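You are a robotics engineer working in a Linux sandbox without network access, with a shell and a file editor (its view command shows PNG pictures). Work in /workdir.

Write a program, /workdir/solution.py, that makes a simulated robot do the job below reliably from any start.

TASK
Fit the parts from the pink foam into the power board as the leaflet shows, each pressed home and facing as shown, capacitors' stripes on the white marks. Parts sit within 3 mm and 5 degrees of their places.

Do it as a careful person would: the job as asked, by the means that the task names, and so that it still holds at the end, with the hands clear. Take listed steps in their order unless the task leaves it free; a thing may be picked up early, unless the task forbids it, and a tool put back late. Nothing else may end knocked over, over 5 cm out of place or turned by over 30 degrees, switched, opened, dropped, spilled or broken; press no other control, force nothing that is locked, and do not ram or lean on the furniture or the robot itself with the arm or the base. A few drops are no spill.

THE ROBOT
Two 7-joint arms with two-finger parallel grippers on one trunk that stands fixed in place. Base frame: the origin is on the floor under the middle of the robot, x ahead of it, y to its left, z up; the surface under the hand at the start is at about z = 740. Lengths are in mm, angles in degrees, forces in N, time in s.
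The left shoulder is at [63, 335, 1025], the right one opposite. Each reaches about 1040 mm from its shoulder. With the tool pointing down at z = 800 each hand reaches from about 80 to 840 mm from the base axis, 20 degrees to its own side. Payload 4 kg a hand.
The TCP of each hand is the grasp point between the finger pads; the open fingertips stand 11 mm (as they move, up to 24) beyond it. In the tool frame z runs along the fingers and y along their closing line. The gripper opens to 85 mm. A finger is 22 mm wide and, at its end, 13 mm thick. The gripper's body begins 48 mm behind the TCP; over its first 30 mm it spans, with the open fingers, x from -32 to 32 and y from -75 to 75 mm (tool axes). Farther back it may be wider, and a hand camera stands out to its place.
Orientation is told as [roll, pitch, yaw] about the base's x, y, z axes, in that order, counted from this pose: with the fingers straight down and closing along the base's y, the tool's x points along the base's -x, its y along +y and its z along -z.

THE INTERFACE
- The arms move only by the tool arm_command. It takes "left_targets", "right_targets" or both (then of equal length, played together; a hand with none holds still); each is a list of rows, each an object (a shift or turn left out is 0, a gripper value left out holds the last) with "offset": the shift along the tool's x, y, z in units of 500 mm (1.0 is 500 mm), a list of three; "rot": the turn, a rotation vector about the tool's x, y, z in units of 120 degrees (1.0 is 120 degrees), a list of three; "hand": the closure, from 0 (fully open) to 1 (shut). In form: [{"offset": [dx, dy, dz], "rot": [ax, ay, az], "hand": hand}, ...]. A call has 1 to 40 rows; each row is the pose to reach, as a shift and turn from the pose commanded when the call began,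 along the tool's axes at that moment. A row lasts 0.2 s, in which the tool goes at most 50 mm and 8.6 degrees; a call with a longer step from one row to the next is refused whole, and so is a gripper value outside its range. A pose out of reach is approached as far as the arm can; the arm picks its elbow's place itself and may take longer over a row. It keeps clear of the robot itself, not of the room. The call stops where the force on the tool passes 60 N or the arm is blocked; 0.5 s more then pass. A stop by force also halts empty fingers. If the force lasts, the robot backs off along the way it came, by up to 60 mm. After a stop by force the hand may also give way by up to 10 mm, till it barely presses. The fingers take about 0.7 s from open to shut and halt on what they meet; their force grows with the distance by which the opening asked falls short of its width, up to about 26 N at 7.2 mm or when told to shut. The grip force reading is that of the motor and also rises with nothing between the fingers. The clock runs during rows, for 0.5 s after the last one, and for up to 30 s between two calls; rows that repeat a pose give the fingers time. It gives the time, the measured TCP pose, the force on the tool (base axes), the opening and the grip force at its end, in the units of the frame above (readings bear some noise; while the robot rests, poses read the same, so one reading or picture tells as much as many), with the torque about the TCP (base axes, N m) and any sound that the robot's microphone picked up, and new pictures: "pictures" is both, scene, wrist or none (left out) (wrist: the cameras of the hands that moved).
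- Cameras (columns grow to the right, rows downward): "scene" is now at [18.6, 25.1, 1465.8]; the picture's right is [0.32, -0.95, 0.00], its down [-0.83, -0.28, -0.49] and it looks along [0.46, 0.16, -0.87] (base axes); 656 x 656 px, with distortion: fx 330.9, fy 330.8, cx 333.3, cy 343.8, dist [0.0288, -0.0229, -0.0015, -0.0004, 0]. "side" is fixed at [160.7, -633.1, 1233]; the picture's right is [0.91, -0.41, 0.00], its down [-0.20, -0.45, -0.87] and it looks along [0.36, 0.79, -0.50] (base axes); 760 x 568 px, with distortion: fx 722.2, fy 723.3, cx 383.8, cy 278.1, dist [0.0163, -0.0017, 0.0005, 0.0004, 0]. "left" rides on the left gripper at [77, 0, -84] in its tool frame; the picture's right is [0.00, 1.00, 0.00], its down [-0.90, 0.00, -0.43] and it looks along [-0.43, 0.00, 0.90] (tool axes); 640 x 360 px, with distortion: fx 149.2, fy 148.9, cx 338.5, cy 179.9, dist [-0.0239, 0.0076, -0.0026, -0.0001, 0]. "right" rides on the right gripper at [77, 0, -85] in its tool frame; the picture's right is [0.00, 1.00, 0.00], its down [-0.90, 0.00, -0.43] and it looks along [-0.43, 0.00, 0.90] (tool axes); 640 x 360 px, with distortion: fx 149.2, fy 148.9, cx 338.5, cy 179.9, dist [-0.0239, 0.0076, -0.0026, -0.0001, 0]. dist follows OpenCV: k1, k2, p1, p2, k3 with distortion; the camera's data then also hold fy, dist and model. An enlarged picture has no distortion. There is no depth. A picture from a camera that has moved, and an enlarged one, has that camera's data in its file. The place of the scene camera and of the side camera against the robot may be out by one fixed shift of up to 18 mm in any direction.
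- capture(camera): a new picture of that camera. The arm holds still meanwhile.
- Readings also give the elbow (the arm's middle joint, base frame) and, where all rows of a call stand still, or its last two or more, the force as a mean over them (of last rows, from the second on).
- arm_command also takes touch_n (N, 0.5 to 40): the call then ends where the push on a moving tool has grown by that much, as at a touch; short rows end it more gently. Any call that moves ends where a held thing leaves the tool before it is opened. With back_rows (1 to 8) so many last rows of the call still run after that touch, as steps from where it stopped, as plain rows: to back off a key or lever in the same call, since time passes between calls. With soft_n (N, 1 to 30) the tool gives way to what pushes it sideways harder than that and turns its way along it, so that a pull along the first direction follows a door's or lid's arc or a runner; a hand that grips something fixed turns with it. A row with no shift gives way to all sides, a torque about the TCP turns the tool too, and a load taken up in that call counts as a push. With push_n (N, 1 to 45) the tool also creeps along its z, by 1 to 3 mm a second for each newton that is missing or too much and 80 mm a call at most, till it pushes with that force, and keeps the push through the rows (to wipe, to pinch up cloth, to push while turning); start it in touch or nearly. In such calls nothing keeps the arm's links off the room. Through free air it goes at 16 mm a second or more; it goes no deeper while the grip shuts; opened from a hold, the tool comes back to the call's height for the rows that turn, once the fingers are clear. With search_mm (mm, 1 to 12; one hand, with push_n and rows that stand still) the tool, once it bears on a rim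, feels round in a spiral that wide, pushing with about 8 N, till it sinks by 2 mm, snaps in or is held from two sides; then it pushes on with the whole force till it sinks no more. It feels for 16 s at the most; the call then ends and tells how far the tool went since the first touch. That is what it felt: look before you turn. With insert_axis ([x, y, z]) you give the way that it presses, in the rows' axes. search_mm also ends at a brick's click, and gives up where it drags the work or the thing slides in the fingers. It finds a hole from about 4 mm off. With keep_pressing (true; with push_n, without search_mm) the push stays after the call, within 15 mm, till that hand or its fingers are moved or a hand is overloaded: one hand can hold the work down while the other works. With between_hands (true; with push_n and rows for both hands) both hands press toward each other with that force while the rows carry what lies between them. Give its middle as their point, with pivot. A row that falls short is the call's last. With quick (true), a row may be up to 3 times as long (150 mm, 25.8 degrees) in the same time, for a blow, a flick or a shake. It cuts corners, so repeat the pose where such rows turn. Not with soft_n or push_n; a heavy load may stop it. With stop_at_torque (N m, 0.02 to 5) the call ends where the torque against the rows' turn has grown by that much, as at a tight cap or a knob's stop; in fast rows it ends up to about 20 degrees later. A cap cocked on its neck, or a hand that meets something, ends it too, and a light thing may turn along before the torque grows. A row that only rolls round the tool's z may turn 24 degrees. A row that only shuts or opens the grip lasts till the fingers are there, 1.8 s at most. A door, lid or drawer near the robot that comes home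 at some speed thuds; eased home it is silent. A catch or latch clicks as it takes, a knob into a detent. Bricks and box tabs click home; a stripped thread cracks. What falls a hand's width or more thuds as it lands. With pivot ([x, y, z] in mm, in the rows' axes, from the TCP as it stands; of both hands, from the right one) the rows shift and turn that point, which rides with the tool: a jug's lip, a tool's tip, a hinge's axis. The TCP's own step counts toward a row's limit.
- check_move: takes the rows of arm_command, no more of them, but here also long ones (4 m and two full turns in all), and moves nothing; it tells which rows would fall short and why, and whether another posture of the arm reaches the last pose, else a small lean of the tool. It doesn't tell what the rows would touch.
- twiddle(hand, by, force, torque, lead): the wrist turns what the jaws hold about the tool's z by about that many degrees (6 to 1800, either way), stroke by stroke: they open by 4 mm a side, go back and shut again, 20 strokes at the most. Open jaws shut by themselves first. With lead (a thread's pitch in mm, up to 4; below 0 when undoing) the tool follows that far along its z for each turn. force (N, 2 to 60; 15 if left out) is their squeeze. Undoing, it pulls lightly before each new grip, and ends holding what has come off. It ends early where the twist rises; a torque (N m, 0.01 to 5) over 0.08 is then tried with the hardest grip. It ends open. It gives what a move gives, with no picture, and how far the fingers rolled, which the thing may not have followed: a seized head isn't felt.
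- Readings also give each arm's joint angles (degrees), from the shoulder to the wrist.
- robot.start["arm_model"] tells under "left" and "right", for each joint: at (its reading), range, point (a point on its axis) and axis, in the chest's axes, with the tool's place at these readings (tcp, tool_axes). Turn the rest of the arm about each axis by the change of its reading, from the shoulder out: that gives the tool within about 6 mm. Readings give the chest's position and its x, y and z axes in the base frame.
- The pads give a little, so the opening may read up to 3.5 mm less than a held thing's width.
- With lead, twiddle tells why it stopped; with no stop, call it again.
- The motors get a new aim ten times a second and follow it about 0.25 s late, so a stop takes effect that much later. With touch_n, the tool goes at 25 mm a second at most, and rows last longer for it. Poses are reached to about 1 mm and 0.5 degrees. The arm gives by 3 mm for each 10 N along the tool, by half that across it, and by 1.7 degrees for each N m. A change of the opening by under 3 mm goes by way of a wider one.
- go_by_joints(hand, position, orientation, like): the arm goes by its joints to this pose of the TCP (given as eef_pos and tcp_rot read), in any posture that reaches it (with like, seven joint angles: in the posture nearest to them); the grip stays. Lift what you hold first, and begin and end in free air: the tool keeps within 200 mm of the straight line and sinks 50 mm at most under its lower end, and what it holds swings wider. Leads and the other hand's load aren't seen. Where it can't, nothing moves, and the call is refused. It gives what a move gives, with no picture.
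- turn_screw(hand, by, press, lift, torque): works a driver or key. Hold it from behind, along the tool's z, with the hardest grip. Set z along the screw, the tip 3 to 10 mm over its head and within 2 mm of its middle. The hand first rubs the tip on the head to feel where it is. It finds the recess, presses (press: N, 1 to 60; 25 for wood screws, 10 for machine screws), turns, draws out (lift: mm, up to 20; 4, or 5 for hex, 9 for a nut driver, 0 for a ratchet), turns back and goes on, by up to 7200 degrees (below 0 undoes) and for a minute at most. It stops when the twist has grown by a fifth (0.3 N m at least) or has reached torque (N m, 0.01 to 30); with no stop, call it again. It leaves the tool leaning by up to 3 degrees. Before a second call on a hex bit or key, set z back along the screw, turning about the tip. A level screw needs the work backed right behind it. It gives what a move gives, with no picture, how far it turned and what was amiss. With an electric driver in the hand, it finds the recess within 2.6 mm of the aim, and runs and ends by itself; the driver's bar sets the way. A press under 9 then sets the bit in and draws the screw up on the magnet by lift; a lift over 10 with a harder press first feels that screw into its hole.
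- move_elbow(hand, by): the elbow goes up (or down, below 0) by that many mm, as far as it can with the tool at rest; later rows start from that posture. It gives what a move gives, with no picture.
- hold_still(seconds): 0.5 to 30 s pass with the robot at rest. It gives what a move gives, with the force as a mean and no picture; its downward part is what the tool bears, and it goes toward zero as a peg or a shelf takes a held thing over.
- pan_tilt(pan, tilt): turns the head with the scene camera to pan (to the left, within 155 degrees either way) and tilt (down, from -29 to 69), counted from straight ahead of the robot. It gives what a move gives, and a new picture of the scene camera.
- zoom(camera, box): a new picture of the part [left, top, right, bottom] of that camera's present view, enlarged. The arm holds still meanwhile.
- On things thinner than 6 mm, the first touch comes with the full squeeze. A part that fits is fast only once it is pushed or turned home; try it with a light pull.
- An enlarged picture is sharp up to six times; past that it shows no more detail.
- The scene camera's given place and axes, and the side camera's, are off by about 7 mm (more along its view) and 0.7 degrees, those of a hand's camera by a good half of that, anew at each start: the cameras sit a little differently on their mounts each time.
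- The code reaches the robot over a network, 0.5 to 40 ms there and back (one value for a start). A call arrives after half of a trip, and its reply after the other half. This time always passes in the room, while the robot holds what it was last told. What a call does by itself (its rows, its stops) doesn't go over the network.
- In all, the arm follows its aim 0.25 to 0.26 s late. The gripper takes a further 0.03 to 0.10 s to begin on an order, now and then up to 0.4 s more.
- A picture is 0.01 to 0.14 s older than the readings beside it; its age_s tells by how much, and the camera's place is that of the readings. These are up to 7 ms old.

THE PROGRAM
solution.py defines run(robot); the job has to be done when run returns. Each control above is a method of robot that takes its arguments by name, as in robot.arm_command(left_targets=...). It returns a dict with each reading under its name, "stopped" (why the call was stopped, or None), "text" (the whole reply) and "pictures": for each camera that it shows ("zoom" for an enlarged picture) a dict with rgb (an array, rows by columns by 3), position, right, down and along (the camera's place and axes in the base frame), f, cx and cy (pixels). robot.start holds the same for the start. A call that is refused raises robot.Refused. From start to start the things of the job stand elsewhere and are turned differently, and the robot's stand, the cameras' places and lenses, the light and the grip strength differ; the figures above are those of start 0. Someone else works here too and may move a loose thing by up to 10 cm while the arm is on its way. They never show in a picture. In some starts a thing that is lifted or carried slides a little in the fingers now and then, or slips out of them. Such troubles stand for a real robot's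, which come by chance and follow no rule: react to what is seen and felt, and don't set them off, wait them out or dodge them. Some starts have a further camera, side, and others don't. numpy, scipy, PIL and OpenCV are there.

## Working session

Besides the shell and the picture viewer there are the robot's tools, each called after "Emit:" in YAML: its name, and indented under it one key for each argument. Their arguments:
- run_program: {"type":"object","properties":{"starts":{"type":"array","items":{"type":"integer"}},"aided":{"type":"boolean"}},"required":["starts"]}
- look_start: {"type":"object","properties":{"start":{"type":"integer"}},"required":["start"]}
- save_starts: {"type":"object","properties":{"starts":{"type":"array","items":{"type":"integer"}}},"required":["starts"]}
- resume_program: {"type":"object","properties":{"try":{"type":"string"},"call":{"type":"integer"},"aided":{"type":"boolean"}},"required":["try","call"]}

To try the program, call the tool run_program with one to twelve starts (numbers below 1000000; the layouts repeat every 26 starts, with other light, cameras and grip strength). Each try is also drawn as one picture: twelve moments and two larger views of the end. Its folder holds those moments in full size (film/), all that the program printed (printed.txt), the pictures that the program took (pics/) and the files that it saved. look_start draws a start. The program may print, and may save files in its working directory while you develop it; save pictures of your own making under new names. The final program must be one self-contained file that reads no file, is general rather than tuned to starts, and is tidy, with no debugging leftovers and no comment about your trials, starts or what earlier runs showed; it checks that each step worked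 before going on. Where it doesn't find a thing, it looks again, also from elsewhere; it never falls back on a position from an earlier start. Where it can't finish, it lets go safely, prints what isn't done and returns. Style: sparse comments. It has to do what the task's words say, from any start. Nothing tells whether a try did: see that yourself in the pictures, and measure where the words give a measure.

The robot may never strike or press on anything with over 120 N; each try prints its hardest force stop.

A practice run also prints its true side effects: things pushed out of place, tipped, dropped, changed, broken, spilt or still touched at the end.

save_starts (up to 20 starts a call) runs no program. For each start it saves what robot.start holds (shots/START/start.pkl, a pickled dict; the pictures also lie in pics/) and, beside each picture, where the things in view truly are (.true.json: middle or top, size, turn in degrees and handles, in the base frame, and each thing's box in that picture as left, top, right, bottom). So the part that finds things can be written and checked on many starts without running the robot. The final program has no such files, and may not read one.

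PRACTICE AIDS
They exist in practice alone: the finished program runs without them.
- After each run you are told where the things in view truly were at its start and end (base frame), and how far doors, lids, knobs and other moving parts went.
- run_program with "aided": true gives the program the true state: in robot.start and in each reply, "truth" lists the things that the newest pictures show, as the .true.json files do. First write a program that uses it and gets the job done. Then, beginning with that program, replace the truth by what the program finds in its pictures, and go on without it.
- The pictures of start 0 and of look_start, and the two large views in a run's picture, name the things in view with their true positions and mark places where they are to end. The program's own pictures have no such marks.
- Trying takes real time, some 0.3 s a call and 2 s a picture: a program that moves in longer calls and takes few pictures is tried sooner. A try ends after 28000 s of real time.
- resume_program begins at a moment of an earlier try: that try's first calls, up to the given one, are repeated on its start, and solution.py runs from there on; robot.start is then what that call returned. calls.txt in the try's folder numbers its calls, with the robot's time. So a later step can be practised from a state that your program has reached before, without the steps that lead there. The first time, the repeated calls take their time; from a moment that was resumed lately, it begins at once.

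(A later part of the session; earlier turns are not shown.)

```bash
cd /workdir; cat src/b_view.py; cat dev/story.py; cat dev/lg; cat dev/spy.py
```

```text
# ---------------------------------------------------------------- pictures

class Lens:
    """How a camera really sits on its mount, against what is told."""

    def __init__(self):
        self.fix, self.gain = Pose(), 1.0


class View:
    def __init__(self, picture, lens, covers=()):
        self.rgb, self.lens, self.covers = picture['rgb'], lens, list(covers)
        axes = Rotation.from_matrix(np.array([picture['right'], picture['down'], picture['along']]).T)
        self.told = Pose(picture['position'], axes.as_matrix())
        self.f, self.centre = picture['f'], np.array([picture['cx'], picture['cy']])
        self.size = np.array(self.rgb.shape[1::-1])

    @property
    def pose(self):
        return self.told @ self.lens.fix

    @cached_property
    def bins(self):
        return colour_bins(self.rgb).astype(np.uint16)

    @property
    def matrix(self):
        f, back = self.f * self.lens.gain, self.pose.inv()
        return np.array([[f, 0, self.centre[0]], [0, f, self.centre[1]], [0, 0, 1]]) @ np.c_[back.R, back.p]

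    def project(self, points):
        M = self.matrix
        q = np.asarray(points, float) @ M[:, :3].T + M[:, 3]
        return q[..., :2] / np.maximum(q[..., 2:], 1e-3)

    def shows(self, points, margin=0):
        uv = self.project(points)
        return ((uv >= margin) & (uv <= self.size - 1 - margin)).all(-1)

    def rays(self, uv):
        xy = (np.asarray(uv, float) - self.centre) / (self.f * self.lens.gain)
        return np.concatenate([xy, np.ones_like(xy[..., :1])], -1) @ self.pose.R.T

    def on_level(self, uv, z):
        rays, eye = self.rays(uv), self.pose.p
        return eye + rays * (z - eye[2]) / np.minimum(rays[..., 2:], -1e-3)

    def scale(self, point):
        """Pixels per mm at a point."""
        return self.f / max(self.pose.inv()(point)[2], 1)

    def silhouette(self, solids, margin=0):
        """The pixels that the solids take up."""
        mask = np.zeros(self.rgb.shape[:2], np.uint8)
        for solid in solids:
            ahead = solid.corners[self.pose.inv()(solid.corners)[:, 2] > 10]
            if len(ahead) > 2:
                cv2.fillConvexPoly(mask, cv2.convexHull(self.project(ahead).astype(np.int32)), 1)
        return cv2.dilate(mask, np.ones((2 * margin + 1,) * 2)) > 0

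    def flatten(self, image, grid, z):
        """An image of this view as it lies on a level, with 0 where nothing is seen."""
        to_grid = np.array([[grid.step, 0, grid.low[0]], [0, grid.step, grid.low[1]], [0, 0, z], [0, 0, 1]])
        H = self.matrix @ to_grid
        flat = cv2.warpPerspective(image, H, grid.shape[::-1], flags=cv2.INTER_LINEAR | cv2.WARP_INVERSE_MAP)
        flat[H[2, 0] * np.arange(grid.shape[1]) + H[2, 1] * np.arange(grid.shape[0])[:, None] + H[2, 2] <= 0] = 0
        return flat


def stitch(pictures):
    """One picture from several enlarged ones that a camera took from one place."""
    f = min(picture['f'] for picture in pictures)
    spans = np.array([(np.array([(0, 0), picture['rgb'].shape[1::-1]]) - (picture['cx'], picture['cy'])) * f / picture['f']
                      for picture in pictures])
    low, size = spans[:, 0].min(0), (spans[:, 1].max(0) - spans[:, 0].min(0)).astype(int)
    total = 0
    for picture, span in zip(pictures, spans):
        rows, columns = (np.minimum(np.arange(n), np.arange(n)[::-1]) + 1.0 for n in picture['rgb'].shape[:2])
        weight = np.outer(rows, columns).astype(np.float32)[..., None]
        shift = np.c_[np.eye(2) * f / picture['f'], span[0] - low]
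        total = total + cv2.warpAffine(np.dstack([picture['rgb'] * weight, weight]), shift, tuple(size.tolist()))
    rgb = np.rint(total[..., :3] / np.maximum(total[..., 3:], 1e-6)).astype(np.uint8)
    return dict(pictures[0], rgb=rgb, f=f, cx=-low[0], cy=-low[1])


class Grid:
    """Cells on the table: columns run along x, rows along y."""

    def __init__(self, centre, reach, step):
        self.low, self.step = np.asarray(centre[:2]) - reach, step
        self.shape = tuple(int(n) for n in (np.ones(2) * reach * 2 / step + 1)[::-1])

    def points(self, z=0.0):
        rows, columns = np.indices(self.shape)
        return np.dstack([self.at(rows, columns), np.broadcast_to(z, self.shape)])

    def at(self, rows, columns):
        return self.low + self.step * np.stack([columns, rows], -1)

    def cells(self, points):
        index = np.rint((np.asarray(points)[..., :2] - self.low) / self.step).astype(int)
        return np.clip(index[..., 1], 0, self.shape[0] - 1), np.clip(index[..., 0], 0, self.shape[1] - 1)


def hue_mask(rgb, low, high, saturation, value=40):
    h, s, v = cv2.split(cv2.cvtColor(rgb, cv2.COLOR_RGB2HSV))
    return ((h.astype(int) * 2 - low) % 360 <= (high - low) % 360) & (s >= saturation) & (v >= value)


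def pinkish(rgb):
    return hue_mask(rgb, 335, 14, 30, 110) & ~hue_mask(rgb, 335, 14, 150)


def orange(rgb):
    return hue_mask(rgb, 22, 44, 140, 70)


def printed_board(rgb):
    return orange(rgb) | (rgb.min(-1) > 0.7 * rgb.max(-1)) & (rgb[..., 0] > 110)


def find_dots(view, centre, ground):
    """Pixels of the small dark holes in a level face of the given colour."""
    grid = Grid(centre, 160, 0.4)
    red = view.flatten(view.rgb[..., 0].astype(np.float32), grid, centre[2])
    plain = view.flatten(ground(view.rgb).astype(np.float32), grid, centre[2])
    blur = lambda image, mm: cv2.GaussianBlur(image, (0, 0), mm / grid.step)
    dark = 1 - blur(red, 0.8) / (blur(red, 2.5) + 1)
    ring = np.hypot(*np.mgrid[-10:11, -10:11]) * grid.step
    ring = ((ring > 2.8) & (ring < 4)).astype(np.float32)
    ringed = cv2.filter2D(plain, -1, ring / ring.sum()) > 0.6
    rows, columns = np.nonzero((dark == cv2.dilate(dark, np.ones((7, 7)))) & (dark > 0.2) & ringed)
    found = []
    for r, c in zip(rows, columns):
        patch = dark[r - 1:r + 2, c - 1:c + 2]
        if patch.shape != (3, 3):
            continue
        slope = np.array([patch[1, 2] - patch[1, 0], patch[2, 1] - patch[0, 1]]) / 2
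        cross = (patch[2, 2] + patch[0, 0] - patch[0, 2] - patch[2, 0]) / 4
        bend = np.array([[patch[1] @ [1, -2, 1], cross], [cross, patch[:, 1] @ [1, -2, 1]]])
        if np.linalg.det(bend) > 0.19 * np.trace(bend) ** 2:
            found.append([*(grid.at(r, c) - np.linalg.solve(bend, slope) * grid.step), centre[2]])
    found = np.reshape(found, (-1, 3))
    return view.project(found[view.shows(found, 8)])


def best_shift(moving, fixed, reach, tolerance):
    """The shift that lays most of the moving points on fixed ones, and how many."""
    shifts = (fixed[None] - moving[:, None]).reshape(-1, 2)
    shifts = shifts[np.linalg.norm(shifts, axis=1) < reach]
    if not len(shifts):
        return np.zeros(2), 0
    near = np.linalg.norm(shifts[None] - shifts[:, None], axis=2) / tolerance
    best = np.clip(1 - near ** 2, 0, 1).sum(1).argmax()
    return shifts[near[best] < 1].mean(0), int((near[best] < 1).sum())


def calibrate(views, centre, ground):
    """Finds the mount of a camera from the holes of one face, seen from all sides. Gives the face's height."""
    lens, dots = views[0].lens, [find_dots(view, centre, ground) for view in views]

    def spots(x):
        lens.fix, lens.gain = Pose(x[:3], from_rotvec(x[3:6])), 1 + x[6] / 100
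        return [view.on_level(uv, centre[2] + x[7])[:, :2] for view, uv in zip(views, dots)]

    def misses(x, groups):
        points = np.vstack(spots(x))
        counts = np.bincount(groups)
        means = np.c_[np.bincount(groups, points[:, 0]), np.bincount(groups, points[:, 1])] / counts[:, None]
        return (points - means[groups])[counts[groups] > 1].ravel()

    x, usual = np.zeros(8), np.array([4, 4, 4, 0.5, 0.5, 0.5, 0.2, 15])
    for reach, tolerance in ((20, 2.4), (5, 1.5), (1, 0.8)):
        known, groups = np.zeros((0, 2)), []
        for points in spots(x):
            for point in points + best_shift(points, known, reach, tolerance)[0]:
                gaps = np.linalg.norm(known - point, axis=1)
                if len(gaps) and gaps.min() < tolerance:
                    groups.append(gaps.argmin())
                else:
                    groups.append(len(known))
                    known = np.vstack([known, point])
        groups = np.array(groups, int)
        if len(groups) - len(known) < 30:
            spots(np.zeros(8))
            raise Trouble('too few holes were seen to calibrate a camera')
        x = least_squares(lambda x: np.r_[misses(x, groups), 0.15 * x / usual], x, loss='cauchy',
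                          f_scale=tolerance / 4).x
    spots(x)
    return centre[2] + x[7]
import sys,re,glob
# story.py run [starts]: one line per attempt
run=sys.argv[1]
for d in sorted(glob.glob(f'/workdir/runs/{run}_start*'),key=lambda d:int(d.split('start')[-1])):
    s=d.split('start')[-1]
    if sys.argv[2:] and s not in sys.argv[2:]: continue
    out=[]; cur=''
    for l in open(d+'/events.txt'):
        m=re.match(r'#(\d+) +(.*)',l)
        if not m: out.append(l.rstrip()[:150]); continue
        n,t=m.groups()
        if t.startswith('plan'): w=t.split(); cur+=f' {w[1]}:'+(w[2][0]+w[3][0].upper()+w[5] if len(w)>3 else 'NONE')
        elif t.startswith('insert'): cur+=' in' if 'True' in t[:12] else ' MISS'
        elif t.startswith('stock'): cur+=f' [stock{t.split()[1]}]'
        elif t.startswith('TROUBLE'): cur+=f'\n    #{n} !'+t[11:].replace('Trouble ','')[:95]+'\n      '
        elif t.startswith('creep shove'): cur+=' shove'
        elif t.startswith('end'): cur+=' | '+t
        elif t.startswith('CRASH'): cur+='\n'+t
    print('==',s,re.sub(r'\n +\n','\n',cur)); 
    if out: print('\n'.join(out[-8:]))
#!/bin/bash
# lg run from to [width]
awk -v a=$2 -v b=$3 '/^#/{n=substr($1,2)+0} n>=a&&n<=b' /workdir/runs/$1/log.txt | grep -v ' zoom t=' | sed 's/ rt=[0-9]*//; s/arm_ //; s/  */ /g; s/\[ /[/g; s/, / /g' | cut -c1-${4:-230}
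"""Development wrapper: logs every call."""
import pickle, time, numpy as np
SKIP=('left_','right_','chest','head','clock','left joints','right joints','left pose','right pose')
class Spy:
    def __init__(s,robot):
        s.r=robot; s.start=robot.start; s.Refused=robot.Refused; s.n=0; s.zooms=0; s.clock=0; s.last=''; s.tag=None; s.f=open('log.txt','a'); s.t0=time.time(); s.truth=robot.start.get('truth')
        with open('start.pkl','wb') as f: pickle.dump(robot.start,f)
    def log(s,*a): print(*a,file=s.f,flush=True)
    def __getattr__(s,name):
        fn=getattr(s.r,name)
        def call(**kw):
            try: r=fn(**kw)
            except s.Refused as e:
                s.log('REFUSED',name,e); raise
            s.n+=1; s.truth=r.get('truth',s.truth); s.clock=r.get('clock',s.clock); s.zooms+=name=='zoom'
            rec={k:v for k,v in r.items() if k not in('pictures','text')}
            rec['pics']={c:{k:v for k,v in p.items() if k!='rgb'} for c,p in r['pictures'].items()}
            rec.update(n=s.n,name=name,kw={k:v for k,v in kw.items() if not k.endswith('targets')},tag=s.tag)
            with open('recs.pkl','ab') as f: pickle.dump(rec,f)
            ex=[l[:110] for l in r['text'].split('\n') if not l.startswith(SKIP)]
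            o=''
            for h in('left','right'):
                if h+'_targets' in kw or kw.get('hand')==h:
                    o+=f" {h[0].upper()}{len(kw.get(h+'_targets',[]))} {r[h+'_eef_pos']} {r[h+'_tcp_rot']} F{r.get(h+'_mean force',r[h+'_ft_force'])} w{r[h+'_width']} q{np.round(r[h+'_joint angles']).astype(int)}"
            if name=='zoom': ex=[kw['camera'],s.zooms]
            if 'push_n' in kw: s.last=' '.join(ex)[:170]
            s.log(f"#{s.n} {name[:4]} t={r.get('clock','')} rt={time.time()-s.t0:.0f}",o,{k:v for k,v in kw.items() if k.endswith(('_n','_mm'))} or '',*ex)
            return r
        return call
```

```bash
cd /workdir; python3 dev/story.py 016 | cut -c1-200 | awk 'length>0' | head -150
```

```text
== 1  [stock19] AC:NONE C2:mL3.2 C2:mL3.1 AC:NONE shove shove AC:NONE
    #117 !shove the mains connector can be neither gripped nor pushed
       AC:NONE
    #125 !shove the mains connector can be neither gripped nor pushed
       AC:NONE
    #133 !shove the mains connector can be neither gripped nor pushed
       [stock19] AC:NONE shove shove AC:mR8.0
    #205 !pick the fingers did not close on the mains connector as planned
       DC:gR1.6
    #226 !meeting there is no way to hand the output connector over
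       DC:gR1.7
    #253 !meeting there is no way to hand the output connector over
       [stock19] DC:gR1.8
    #312 !meeting there is no way to hand the output connector over
       DC:gR1.5
    #335 !meeting there is no way to hand the output connector over
       AC:NONE shove shove AC:NONE
    #363 !shove the mains connector can be neither gripped nor pushed
       [stock19] | end clock 664.6 real 1452 cpu 310
== 2  [stock19] AC:mR3.2 AC:gR1.6 in DC:gR2.5 in C4:NONE C1:mL3.2 C1:mL3.4 C4:NONE
    #229 !shove the film capacitor can be neither gripped nor pushed
       C4:NONE
    #237 !shove the film capacitor can be neither gripped nor pushed
       C4:NONE
    #245 !shove the film capacitor can be neither gripped nor pushed
       [stock17] C4:gR3.7 in CX:gR1.5 in CX:gR1.6 in BD:fL0.0
    #448 !pick the right arm was held up: None
       BD:fL0.0 in RY:gR1.1 in C3:gR2.6
    #574 !insert there is no way to seat the blue capacitor
       C3:gR1.1 in C3:gR1.1
    #670 !measure the blue capacitor was not recognised in the hand
       C3:gR1.8 in C2:gR0.8
    #756 !measure the green capacitor was not recognised in the hand
       [stock10] C2:gR0.9
    #833 !hand_over the taking hand did not close on the green capacitor as planned
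       C2:gR0.5
    #876 !hand_over the taking hand did not close on the green capacitor as planned
       | end clock 1220.8 real 1950 cpu 171
== 9  [stock19] AC:gR1.6 MISS
    #108 !measure the mains connector was not recognised in the hand
       AC:gR1.6 in DC:gR1.7 in C4:mR3.3 C4:gR1.5 in CX:mR4.4 CX:gR1.5
    #340 !pick the mains capacitor has moved
       CX:gR1.1 in CX:mR3.5
    #401 !pick the mains capacitor has moved
       CX:mR3.5 CX:gR1.5
    #437 !pick the mains capacitor has moved
       [stock15] CX:mR3.6
    #483 !pick the mains capacitor has moved
       CX:mR3.3 CX:gR1.4
    #519 !pick the mains capacitor has moved
       CX:mR3.3
    #530 !pick the mains capacitor has moved
       [stock15] CX:mR3.6 CX:gR1.6
    #601 !pick the mains capacitor has moved
       CX:mR3.1
    #612 !pick the mains capacitor has moved
       | end clock 864.2 real 1492 cpu 171
== 10  [stock19] AC:gL2.8 in DC:gR1.5 in C4:gR2.5 in CX:gR1.8
    #248 !measure the mains capacitor was not recognised in the hand
       CX:gR1.3 in
    #319 !inspect Lost the mains capacitor is not where it was seen
       [stock14]
    #358 !fetch Lost no mains capacitor was found
       [stock15] CX:gL2.3
    #421 !measure the mains capacitor was not recognised in the hand
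    #428 !put_down the left arm was held up: None
    #430 !put_down the left arm was held up: None
    #432 !put_down the left arm was held up: None
    #434 !put_down the left arm was held up: None
    #436 !put_down the left arm was held up: None
    #438 !put_down the left arm was held up: None
    #440 !put_down the left arm was held up: None
    #442 !put_down the left arm was held up: None
    #444 !put_down the left arm was held up: None
    #446 !put_down the left arm was held up: None
    #448 !put_down the left arm was held up: None
    #450 !put_down the left arm was held up: None
    #452 !put_down the left arm was held up: None
    #454 !put_down the left arm was held up: None
    #456 !put_down the left arm was held up: None
    #458 !put_down the left arm was held up: None
    #460 !put_down the left arm was held up: None
    #462 !put_down the left arm was held up: None
    #464 !put_down the left arm was held up: None
    #466 !put_down the left arm was held up: None
    #468 !put_down the left arm was held up: None
    #470 !put_down the left arm was held up: None
    #472 !put_down the left arm was held up: None
    #474 !put_down the left arm was held up: None
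    #476 !put_down the left arm was held up: None
    #478 !put_down the left arm was held up: None
    #480 !put_down the left arm was held up: None
    #482 !put_down the left arm was held up: None
    #484 !put_down the left arm was held up: None
    #486 !put_down the left arm was held up: None
       | end clock 695.7 real 1246 cpu 120
== 13  [stock19] AC:mL6.9 AC:gR1.7 in DC:fL0.6
    #162 !pick Lost a part slipped out of the fingers
    #179 !search_again the right arm was held up: None
       [stock18] DC:fL0.7 in C4:mR3.4 C4:gR1.2 in
    #345 !inspect Lost the mains capacitor is not where it was seen
       [stock15] CX:gR1.4 in
    #436 !fetch Lost no mains capacitor was found
       [stock15]
    #484 !inspect Lost the mains capacitor is not where it was seen
       [stock12]
    #520 !inspect the mains capacitor is out of reach
    #522 !inspect the mains capacitor is out of reach
    #524 !inspect the mains capacitor is out of reach
       [stock14]
    #559 !inspect the mains capacitor is out of reach
       | end clock 782.6 real 1584 cpu 177
== 15  [stock19] AC:gR1.5
    #75 !meeting there is no way to hand the mains connector over
       AC:gR1.7
    #102 !meeting there is no way to hand the mains connector over
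       AC:gR1.6
    #124 !meeting there is no way to hand the mains connector over
       [stock19] AC:gR1.8
    #180 !meeting there is no way to hand the mains connector over
       DC:gR1.6 in AC:gR1.8
    #266 !meeting there is no way to hand the mains connector over
       AC:gR1.7
    #292 !meeting there is no way to hand the mains connector over
       [stock18] AC:gR1.8
    #357 !meeting there is no way to hand the mains connector over
       AC:gR1.6
    #383 !meeting there is no way to hand the mains connector over
       AC:gR1.5
    #405 !meeting there is no way to hand the mains connector over
       [stock18] | end clock 755.7 real 1697 cpu 387
== 16  [stock19] AC:gR1.6 in DC:mR6.2 DC:gR1.7 in C4:mR4.8 C4:gR1.6 in CX:gR2.2 in CX:NONE LF:mL3.4 LF:mL3.4 CX:NONE shove shove CX:mL6.3 CX:gR1.4
    #428 !hand_over the mains capacitor sits badly in the hand
       CX:gR1.4
    #467 !hand_over the left arm was held up: None
       CX:gR1.4
    #496 !hand_over the left arm was held up: None
       [stock15] CX:gR1.4
    #565 !hand_over the left arm was held up: None
       CX:gR1.5
    #601 !measure the mains capacitor was not recognised in the hand
       CX:gR1.6
    #634 !hand_over the left arm was held up: None
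    #671 !search_again the left arm was held up: None
       [stock15] CX:gR1.5
    #733 !measure the mains capacitor was not recognised in the hand
       CX:gR1.5
    #772 !hand_over the taking hand met something beside the mains capacitor
       [stock15] | end clock 1101.1 real 1737 cpu 137
== 19  [stock19] AC:mR3.7 AC:gR1.6 in DC:gR1.5 in C4:gR1.5 in CX:gR1.2
```

```bash
cd /workdir; python3 dev/story.py 016 19 20 21 22 24 | cut -c1-170 | awk 'length>0' | head -120; dev/lg 016_start13 152 164 200;  dev/lg 016_start2 445 480 160 | grep -v "fit inspect" | head -50
```

```text
== 19  [stock19] AC:mR3.7 AC:gR1.6 in DC:gR1.5 in C4:gR1.5 in CX:gR1.2
    #269 !measure the mains capacitor was not recognised in the hand
       CX:mL3.4 CX:gR1.4
    #330 !measure the mains capacitor was not recognised in the hand
       CX:gR1.2 in CX:gR1.2 in BD:gR1.5 MISS
    #493 !present the left arm was held up: None
       BD:NONE
    #508 !shove the rectifier can be neither gripped nor pushed
       BD:gR2.1
    #533 !hand_over Lost a part slipped out of the fingers
       [stock14] BD:gR2.8 in RY:gR1.0 in C3:gR0.8 in C3:mL4.3 C3:gR1.1
    #781 !meeting there is no way to hand the blue capacitor over
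       C3:gR1.5
    #804 !meeting there is no way to hand the blue capacitor over
       C3:gR1.5
    #829 !meeting there is no way to hand the blue capacitor over
       [stock11] C3:gR1.3 MISS in C2:mL5.9 C2:gR0.7
    #1006 !insert there is no way to seat the green capacitor
       | end clock 1464.8 real 2291 cpu 246
== 20  [stock19] AC:NONE C1:mR4.7 C1:mR4.7
    #89 !put_down the right arm was held up: None
    #92 !put_down the right arm was held up: None
       AC:mL7.4 AC:gR1.7
    #173 !insert Lost the holes for the mains connector are not where they were seen
       [stock16] AC:gR1.6 in DC:gL2.4 in C4:gR1.8 in CX:mR3.2 CX:gL1.8
    #415 !pick the mains capacitor has moved
    #424 !inspect Lost the mains capacitor is not where it was seen
       [stock12]
    #464 !fetch Lost no mains capacitor was found
       [stock12]
    #510 !inspect Lost the mains capacitor is not where it was seen
       [stock11]
    #552 !inspect Lost the mains capacitor is not where it was seen
       [stock14]
    #587 !inspect the mains capacitor is out of reach
       [stock12] | end clock 943.9 real 1832 cpu 253
== 21  [stock19] AC:gR1.7 in DC:gL2.9 in C4:mL3.3 C4:gR1.6 in CX:gR1.4 in
    #297 !press the mains capacitor does not sit as it should
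       CX:gR2.1
    #325 !measure the mains capacitor was not recognised in the hand
       CX:gR1.3 in
    #394 !inspect Lost the mains capacitor is not where it was seen
       [stock15] CX:gR1.2
    #454 !meeting there is no way to hand the mains capacitor over
       CX:gR1.2
    #481 !meeting there is no way to hand the mains capacitor over
       CX:gR1.1
    #503 !meeting there is no way to hand the mains capacitor over
       [stock15] CX:gR1.2
    #562 !meeting there is no way to hand the mains capacitor over
       CX:gR1.1
    #583 !meeting there is no way to hand the mains capacitor over
       CX:gR1.1
    #607 !meeting there is no way to hand the mains capacitor over
       [stock15] | end clock 1035.7 real 2000 cpu 409
== 22  [stock19] AC:mL3.1 AC:gR1.7 in DC:gR1.6 in C4:gR1.7 in CX:gR1.3
    #266 !measure the mains capacitor was not recognised in the hand
       CX:gR1.5
    #298 !measure the mains capacitor was not recognised in the hand
       CX:gR1.6
    #327 !hand_over the left arm was held up: None
       [stock16] CX:gR1.4
    #409 !measure the mains capacitor was not recognised in the hand
    #430 !inspect Lost the mains capacitor is not where it was seen
       [stock16]
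    #476 !inspect Lost the mains capacitor is not where it was seen
       [stock16]
    #522 !inspect Lost the mains capacitor is not where it was seen
       [stock16]
    #565 !inspect Lost the mains capacitor is not where it was seen
       [stock16]
    #610 !inspect Lost the mains capacitor is not where it was seen
       [stock16] | end clock 909.5 real 1601 cpu 195
== 24  [stock19] AC:gR1.6 in DC:gR1.6 in C4:mR4.2 C4:gR1.5 in CX:gR1.2 in
    #293 !inspect Lost the mains capacitor is not where it was seen
       [stock15]
    #334 !inspect Lost the mains capacitor is not where it was seen
       [stock14]
    #371 !fetch Lost no mains capacitor was found
       [stock15] CX:mL3.7 CX:gR1.5 in BD:fL0.0 in RY:gR1.0
    #551 !measure the relay was not recognised in the hand
       RY:gR1.1 in C3:gR1.4 in C3:gR1.1
    #702 !insert the left arm was held up: None
       C3:gR1.4 in C2:gR2.1 in C2:gR0.4
    #841 !hand_over the taking hand did not close on the green capacitor as planned
       C2:gR0.5 in C2:mL3.3 C2:gR1.0 in LF:fL0.0
    #1006 !present the right arm was held up: stopped in row 9 (left hand): the held thing left the tool; 
    #1008 !let_go Lost a part slipped out of the fingers
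    #1009 !let_go the left arm was held up: None
       [stock7] | end clock 1487.2 real 2423 cpu 230
#152 move t=208.0 L0 [530.7 -101.0 832.8] [-0.1 -0.1 -59.1] F[-0.4 -0.5 1.2] w59.8 q[50 56 17 57 -16 69 -155] left hand out of reach approached as far as the arm can: row 1
>> fit inspect DC score 0.44 margin 0.02 mid [527.9 -98.9 759.1] z [-0.2 0.9 10. ] d [0. 0. -0.1] [-0.8 -1.7 179.5] cpu 0.5
>> plan DC fit left cost 0.6 tilt 5 w 22.0/32 at [527.5 -96.7 782.8]
#153 t=210.7 L2 [529.2 -94.2 829.3] [-1.7 -5.3 -61.1] F[-0.3 -0.6 0.1] w32.0 q[47 52 15 66 -18 59 -149] 
>> fit pick DC score 0.55 d [-0.4 0.2 0.9] [1.2 2.6 0.3]
#155 t=211.6 L1 [528.9 -98.5 797.2] [-1.7 -5.2 -61.2] F[0.2 -0.4 0.0] w32.0 q[47 55 14 67 -18 56 -148] 
#156 t=212.4 L1 [526.5 -95.2 794.7] [-1.8 -5.2 -61.1] F[-0.1 0.4 -0.3] w32.0 q[47 55 14 68 -19 55 -148] 
#157 t=213.1 L1 [525.7 -95.2 795.1] [-1.7 -5.3 -61.2] F[-0.3 -0.7 -0.8] w32.0 q[47 54 14 68 -19 55 -148] 
#158 t=213.8 L1 [527.3 -94.7 793.1] [-1.7 -5.2 -61.1] F[0.1 -0.1 -0.2] w32.0 q[47 55 14 68 -19 55 -148] 
#159 t=215.1 L4 [526.9 -97.0 781.4] [-1.7 -5.2 -61.1] F[-0.3 -0.1 0.2] w32.0 q[47 56 14 68 -19 54 -148] {'touch_n': 5}
>> creep pick short -1.4 err [-0.6 -0.3 -1.4]
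#160 t=215.8 L1 [527.5 -96.8 783.1] [-1.7 -5.2 -61.1] F[-0.6 -1.1 -0.3] w32.0 q[47 56 14 68 -19 54 -148] 
#161 t=217.0 L1 [527.6 -96.9 783.7] [-1.8 -5.2 -61.1] F[0.15 -0.07 0.16] w21.9 q[47 56 14 68 -19 54 -148] 
#162 t=219.1 L2 [527.6 -96.8 792.6] [-1.7 -5.2 -61.1] F[-0.5 0.3 -0.4] w0.0 q[47 55 14 68 -19 55 -148] stopped in row 2 (left hand): the held thing left the tool; the commanded pose is now the measure
>> TROUBLE in pick Lost a part slipped out of the fingers
>> PRINT trying again: a part slipped out of the fingers
#163 t=220.8 L1 [527.7 -96.5 793.6] [-1.7 -5.2 -61.1] F[0.15 -0.02 -0.15] w6.0 q[48 55 14 68 -19 55 -148] 
#164 t=223.1 L2 [526.8 -92.9 837.5] [-1.7 -5.2 -61.1] F[-0.1 -0.3 -0.3] w6.0 q[48 51 15 67 -18 60 -148] {'touch_n': 25}
#446 t=578.1 R4 [439.6 -98.2 834.0] [0.2 -0.3 83.4] F[0.1 -0.1 0.1] w60.1 q[42 34 16 104 -14 44 -115] 
>> plan BD fit left cost 0.0 tilt 1 w 6.0/16 at [443.4 -95. 783.6]
#448 t=584.4 R12 [473.0 -565.2 971.0] [0.3 0.3 23.7] F[0.1 0.0 0.1] w60.1 q[-5 29 39 87 -19 70 -110] 
>> TROUBLE in pick Trouble the right arm was held up: None
>> PRINT trying again: the right arm was held up: None
#449 t=585.4 L1 [481.7 561.7 969.4] [-0.1 0.1 -52.7] F[0.06 -0.03 0.06] w66.4 q[-19 27 15 86 -7 68 -92] 
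#450 t=586.3 R1 [473.1 -564.7 971.1] [0.2 0.2 23.8] F[0.19 -0.26 -0.06] w66.1 q[-5 29 39 87 -19 70 -110] 
#451 t=591.2 L18 [377.6 -164.1 836.5] [-0.1 0.1 -82.7] F[0.5 -0.4 0.6] w60.3 q[56 49 -2 71 2 60 -156] 
#453 t=592.8 L5 [525.0 -144.5 837.4] [-0.2 0.1 -82.7] F[-0.1 1.1 -1.1] w60.3 q[45 60 -1 47 1 74 -143] 
#455 t=594.3 L4 [443.7 -94.9 833.1] [-0.1 0.0 -82.7] F[0.5 -0.2 0.2] w60.3 q[46 47 -2 76 2 58 -147] 
>> plan BD fit left cost 0.0 tilt 1 w 6.0/16 at [443.5 -95.1 783.7]
#457 t=597.8 L2 [443.6 -94.3 829.2] [-0.1 -0.3 -90.4] F[-0.4 0.1 0.0] w15.6 q[45 47 -4 76 4 57 -140] 
>> fit pick BD score 0.46 d [0.1 0.1 -0.4] [0.6 -0.2 0.1]
#459 t=598.7 L1 [443.7 -95.4 803.2] [-0.1 -0.3 -90.3] F[1.0 -0.3 1.4] w15.6 q[46 50 -4 77 4 54 -140] 
#460 t=600.6 L7 [443.1 -95.1 783.7] [-0.1 -0.2 -90.3] F[-0.1 -0.4 0.0] w15.6 q[46 51 -4 78 3 51 -140] {'touch_n': 5}
>> creep pick short -0.0 err [-0.4 0. -0. ]
#461 t=601.7 L1 [443.1 -95.1 783.7] [-0.1 -0.2 -90.3] F[-0.05 -0.02 0.22] w5.8 q[46 51 -4 78 4 51 -140] 
#462 t=602.7 L2 [443.7 -95.1 793.6] [-0.1 -0.2 -90.3] F[-0.6 0.2 -0.7] w5.8 q[46 50 -4 77 3 52 -140] 
#463 t=603.4 L1 [442.8 -96.1 819.3] [0.0 -0.2 -90.3] F[-0.4 0.5 -0.5] w5.8 q[46 48 -4 76 3 55 -140] 
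>> held left w 5.8 at [-0.2 -0. 30.5] z [0.1 0. -10. ]
#464 t=609.3 L20 [423.1 -98.8 823.9] [0.3 -0.5 110.2] F[0.1 0.2 0.2] w5.8 q[28 55 -43 77 38 64 -6] 
#465 t=614.0 L21 [412.3 -105.8 829.3] [-44.9 15.2 0.0] F[0.2 -0.4 -0.3] w5.8 q[-11 80 -79 102 61 34 98] 
#466 t=616.9 R11 [420.4 -169.8 851.6] [20.9 -42.9 75.6] F[0.3 -0.2 -0.6] w59.9 q[-6 41 2 111 -51 63 -49] 
>> fit measure BD score 0.35 margin 0.36 mid [408.5 -120.1 815.5] z [1.9 7. 6.8] d [-0.3 -0. 0.4] [0.1 0.4 -0. ] cpu 0.2
#469 t=617.9 L1 [417.4 -88.2 846.0] [-44.8 15.2 0.0] F[0.3 0.3 -0.5] w5.8 q[-14 80 -82 102 59 37 100] 
#470 t=621.6 L12 [392.4 259.1 851.3] [0.2 -0.4 73.9] F[-0.5 -0.6 0.6] w5.8 q[-30 36 -60 121 44 49 48] 
>> dots 7 15 7
>> holes True [-0.1 0.2 0. ]
#472 t=622.7 L2 [384.3 225.7 846.3] [0.1 -0.1 74.0] F[-0.4 -0.2 -0.3] w5.8 q[-24 37 -59 121 44 48 43] 
#473 t=623.5 L1 [384.5 226.5 818.7] [0.1 -0.1 73.9] F[-0.7 -0.6 -0.6] w5.8 q[-21 40 -55 123 49 44 39] 
#474 t=624.8 L4 [385.5 227.3 808.9] [0.2 -0.1 73.9] F[0.2 -1.0 -0.2] w5.8 q[-20 41 -54 123 51 42 38] {'touch_n': 5}
>> creep insert short 0.1 err [0. 0. 0.1]
#475 t=627.8 L3 [385.6 227.2 800.6] [0.0 -0.2 74.2] F[-0.76 0.76 7.04] w5.8 q[-18 41 -52 124 53 41 36] {'push_n': 15 'search_mm': 3} the left tool went since th
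>> insert True left part at [0. -0.1 0.3] the left tool went since the first touch: [-0.1 -0.1 -3.8] heard: snap stopped in row 3 (left hand): it sank and bears
#476 t=628.8 L1 [385.5 227.2 800.5] [0.1 -0.2 74.2] F[0.05 -0.08 0.41] w12.1 q[-18 41 -52 124 53 41 36] 
#477 t=629.5 L1 [385.9 227.1 821.4] [0.0 -0.2 74.2] F[0.4 -1.1 0.0] w12.1 q[-21 39 -55 123 49 44 39] 
#478 t=630.2 L1 [385.9 226.9 822.2] [-0.1 -0.2 74.2] F[0.3 0.5 0.6] w0.1 q[-21 39 -55 123 49 44 39] 
#479 t=630.9 L1 [385.8 226.9 822.0] [0.0 -0.2 74.2] F[0.17 -0.18 -0.32] w0.1 q[-21 39 -55 123 49 44 39] 
#480 t=632.7 L5 [386.4 226.7 813.9] [-0.1 -0.2 74.2] F[0.6 0.0 1.8] w0.1 q[-20 40 -54 123 50 43 38] {'touch_n': 12} stopped in row 5 (left hand): the force on t
>> creep press short 5.5 err [0.9 -0.4 5.5]
```

```bash
cd /workdir; dev/lg 016_start24 996 1010 190; echo; dev/lg 016_start10 64 84 170 | grep -v inspect; echo; grep -h "held left\|held right" runs/016_start20/events.txt | head -3; dev/lg 016_start20 76 93 170 | grep -v inspect
```

```text
#996 t=1404.8 L8 [355.7 -259.1 832.6] [-0.3 -0.1 -98.4] F[-0.6 0.2 -0.5] w28.5 q[75 61 33 50 -30 76 -131] 
>> fit pick LF score 0.53 d [0.7 -0. -0.1] [0. -1.3 1. ]
#998 t=1405.6 L1 [355.7 -259.3 807.7] [-0.3 -0.2 -98.4] F[0.8 -0.7 0.7] w28.5 q[75 63 33 52 -31 72 -130] 
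#999 t=1406.3 L1 [355.1 -258.7 806.9] [-0.3 -0.1 -98.4] F[-0.3 0.2 -0.3] w28.5 q[75 63 33 52 -31 72 -130] 
#1000 t=1408.2 L7 [354.7 -258.7 787.4] [-0.3 -0.1 -98.4] F[-0.5 -0.1 1.0] w28.1 q[75 64 32 53 -31 70 -130] {'touch_n': 5}
>> creep pick short -0.9 err [-0.2 0.2 -0.9]
#1001 t=1409.0 L1 [354.8 -258.7 787.6] [-0.3 -0.1 -98.4] F[-0.1 -0.7 0.0] w28.1 q[75 64 32 53 -31 70 -130] 
#1002 t=1409.9 L1 [355.7 -259.2 788.3] [-0.1 -0.1 -98.3] F[-0.08 0.0 0.34] w18.1 q[75 64 32 53 -31 70 -130] 
#1003 t=1410.8 L2 [355.0 -259.4 797.1] [-0.3 -0.1 -98.4] F[0.4 -0.2 -3.5] w18.1 q[75 63 32 52 -31 72 -130] 
#1004 t=1411.5 L1 [354.5 -258.1 821.0] [-0.8 -0.1 -98.4] F[0.2 1.4 -3.8] w18.1 q[75 62 32 51 -30 74 -130] 
>> held left w 18.1 at [-0.3 0. 34.7] z [0. -0. -10.]
#1005 t=1415.7 L17 [414.7 -205.3 829.0] [44.7 -15.0 -179.9] F[-0.31 0.06 -1.42] w18.1 q[12 61 -46 90 -14 21 -26] 
#1006 t=1418.0 R9 [422.5 -302.2 871.0] [23.1 -42.7 75.4] F[0.2 -8.5 2.8] w67.2 q[-29 43 -8 101 -31 72 -54] stopped in row 9 (left hand): the held thing left the tool; the commanded pose is n
>> TROUBLE in present Trouble the right arm was held up: stopped in row 9 (left hand): the held thing left the tool; the commanded pose is now the measured one
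>> PRINT trying again: the right arm was held up: stopped in row 9 (left hand): the held thing left the tool; the commanded pose is now the measured one
#1007 t=1421.6 R1 [422.9 -302.6 870.2] [22.6 -42.2 75.0] F[1.55 -7.48 1.33] w76.8 q[-29 43 -8 102 -31 72 -55] 
#1008 t=1424.5 R1 [431.6 -330.5 901.4] [22.3 -42.4 75.3] F[0.6 0.6 -0.1] w73.0 q[-31 41 -7 96 -30 79 -56] {'touch_n': 25} stopped in row 1 (left hand): the held thing left the tool; the comm
>> TROUBLE in let_go Lost a part slipped out of the fingers
>> PRINT trying again: a part slipped out of the fingers
#1009 t=1425.5 L1 [419.3 -179.2 799.4] [41.7 -15.0 -179.0] F[-0.36 0.14 -0.83] w5.9 q[12 62 -43 92 -13 21 -25] 
>> TROUBLE in let_go Trouble the left arm was held up: None
>> PRINT trying again: the left arm was held up: None
#1010 t=1426.4 L1 [419.3 -179.1 799.3] [41.8 -15.0 -179.0] F[-0.48 0.08 -0.41] w11.7 q[12 62 -43 92 -13 21 -25] 

#64 t=119.2 L19 [340.3 -194.3 820.3] [-0.2 -0.2 153.1] F[-0.7 -0.6 0.8] w60.4 q[61 51 -1 70 1 59 -36] 
#66 t=120.8 L5 [272.3 -327.2 821.2] [-0.1 -0.1 153.1] F[1.3 0.7 0.1] w60.4 q[72 66 0 36 0 78 -45] 
#68 t=122.9 L4 [360.8 -289.2 817.0] [-0.1 -0.1 153.1] F[0.2 -1.3 -0.7] w60.4 q[64 66 0 38 0 77 -37] 
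>> plan AC give left cost 2.8 tilt 1 w 14.0/20 at [363.7 -276.3 766.8]
#70 t=127.6 L14 [363.7 -277.7 812.1] [-1.0 1.0 -106.6] F[0.1 0.1 0.1] w20.3 q[68 66 17 40 -15 78 -131] 
>> fit pick AC score 0.48 d [-0.4 -0.3 -0.4] [1.5 0.2 -0.1]
#72 t=129.2 L1 [363.8 -277.2 781.9] [-1.0 1.0 -106.6] F[0.0 -0.2 -0.3] w20.3 q[68 67 16 42 -16 74 -130] 
#73 t=130.7 L1 [364.1 -277.2 780.0] [-1.0 1.0 -106.6] F[0.3 -0.1 -0.7] w20.3 q[68 67 16 42 -16 74 -130] 
#74 t=131.4 L1 [363.7 -276.2 780.6] [-1.0 1.0 -106.6] F[0.6 -0.6 0.4] w20.3 q[68 67 16 42 -16 74 -130] 
#75 t=132.9 L5 [363.9 -276.5 767.0] [-1.0 1.0 -106.6] F[-0.6 0.0 0.7] w20.3 q[68 68 16 42 -16 72 -130] {'touch_n': 5}
>> creep pick short 0.2 err [0.2 -0.2 0.2]
#76 t=133.8 L1 [363.9 -276.4 766.9] [-1.0 1.0 -106.6] F[0.14 -0.01 0.14] w13.9 q[68 68 16 42 -16 72 -130] 
#77 t=134.8 L2 [363.9 -276.4 777.2] [-1.0 1.0 -106.6] F[0.4 -0.1 0.0] w13.9 q[68 67 16 42 -16 74 -130] 
#78 t=135.5 L1 [364.1 -276.0 801.6] [-1.0 1.1 -106.6] F[0.4 0.7 -1.2] w13.9 q[68 66 16 41 -15 76 -130] 
>> held left w 13.9 at [-5.4 -0. 20.6] z [-10. 0. 0.]
#79 t=139.1 L12 [359.4 -97.1 820.9] [-20.6 -43.2 -75.7] F[0.0 0.18 0.28] w13.9 q[3 54 -40 113 -56 17 -70] 
#80 t=141.9 R11 [371.4 -169.8 863.2] [-45.1 -15.1 -180.0] F[0.1 0.1 0.4] w60.3 q[-8 36 1 121 -52 60 45] 
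>> fit measure AC score 0.40 margin 0.38 mid [357.3 -121.8 815.5] z [1.7 -7.1 6.9] d [0.6 1. 1.2] [0.1 0.6 0.7] cpu 0.2
#83 t=143.1 R1 [363.7 -148.1 839.3] [-45.2 -15.1 -180.0] F[-0.6 -0.4 -0.7] w19.8 q[-7 40 -1 123 -56 55 49] 
#84 t=143.9 R1 [363.7 -146.2 840.5] [-44.7 -15.1 179.9] F[-0.9 0.8 0.4] w20.4 q[-6 39 -1 123 -56 54 48] 

#87  held right w 29.9 at [13.8  0.  40.4] z [-7.1 -0.  -7.1]
#123  held left w 14.0 at [ 2.7 -0.  28.2] z [ 8.6  0.  -5. ]
#153  held right w 13.9 at [-5.5  0.  16.7] z [-10.  -0.  -0.]
#77 t=134.5 R4 [527.0 -289.5 844.7] [0.0 0.0 -120.0] F[0.4 -0.3 0.8] w60.1 q[1 35 -5 98 4 47 51] 
>> plan C1 move right cost 4.7 tilt 44 w 29.6/40 at [510. -282.4 792.7]
#79 t=141.1 R14 [483.7 -265.3 824.7] [0.3 -43.6 -32.4] F[0.2 -0.4 -0.5] w40.3 q[48 38 16 135 106 32 8] 
>> fit pick C1 score 0.30 d [0.2 -0. -0.4] [-1.3 -1.7 -0.4]
#81 t=142.0 R1 [493.9 -273.1 811.2] [0.2 -43.6 -32.4] F[-0.1 0.0 -0.9] w40.0 q[45 40 15 134 111 32 4] 
#82 t=142.8 R1 [494.7 -271.4 812.4] [0.4 -43.6 -32.5] F[0.5 -0.2 -0.2] w40.4 q[45 40 15 134 110 32 4] 
#83 t=143.5 R1 [494.2 -272.7 812.4] [0.3 -43.6 -32.4] F[-1.2 -0.8 -0.3] w40.4 q[45 40 15 134 111 32 4] 
#84 t=146.0 R10 [509.6 -281.9 792.8] [0.3 -43.6 -32.5] F[0.0 0.2 0.3] w40.2 q[40 44 13 132 117 34 0] {'touch_n': 5}
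>> creep pick short 0.5 err [-0.4 0.5 0.1]
#85 t=146.9 R1 [509.6 -281.9 793.0] [0.3 -43.6 -32.5] F[-0.16 -0.12 0.13] w29.9 q[41 44 13 132 117 34 0] 
#86 t=147.8 R2 [509.3 -283.0 802.8] [0.2 -43.7 -32.4] F[-0.1 0.2 -1.2] w29.9 q[41 42 14 133 115 32 2] 
#87 t=148.5 R1 [509.7 -283.4 827.7] [0.3 -43.5 -32.5] F[0.6 -0.3 -1.0] w29.9 q[43 38 17 132 109 30 10] 
>> held right w 29.9 at [13.8 0. 40.4] z [-7.1 -0. -7.1]
#88 t=154.0 R18 [399.7 -116.8 832.1] [0.0 44.9 -32.2] F[0.8 -0.1 0.4] w29.9 q[-14 62 -46 87 4 72 122] heard: thud thud
#89 t=154.7 R1 [400.0 -117.3 804.7] [0.0 45.2 -32.1] F[1.5 -3.2 20.7] w29.9 q[-14 64 -45 87 6 70 123] 
>> TROUBLE in put_down Trouble the right arm was held up: None
>> PRINT trying again: the right arm was held up: None
#90 t=155.4 L1 [477.7 561.5 971.3] [-0.1 0.1 155.9] F[-0.07 0.18 0.0] w85.1 q[-17 27 19 87 -9 68 61] 
#91 t=157.8 R1 [425.5 -134.3 828.7] [-0.1 44.9 -32.2] F[-0.1 -1.1 -0.4] w29.9 q[-15 63 -46 82 5 76 124] {'touch_n': 25}
#92 t=158.9 R2 [398.6 -117.4 823.0] [0.0 44.9 -32.2] F[0.7 0.7 -0.2] w29.9 q[-14 62 -46 87 5 71 122] 
>> TROUBLE in put_down Trouble the right arm was held up: None
>> PRINT trying again: the right arm was held up: None
#93 t=159.7 L1 [477.9 561.5 971.2] [-0.1 0.1 155.9] F[0.14 0.1 0.03] w85.1 q[-17 27 19 87 -9 68 61] 
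```

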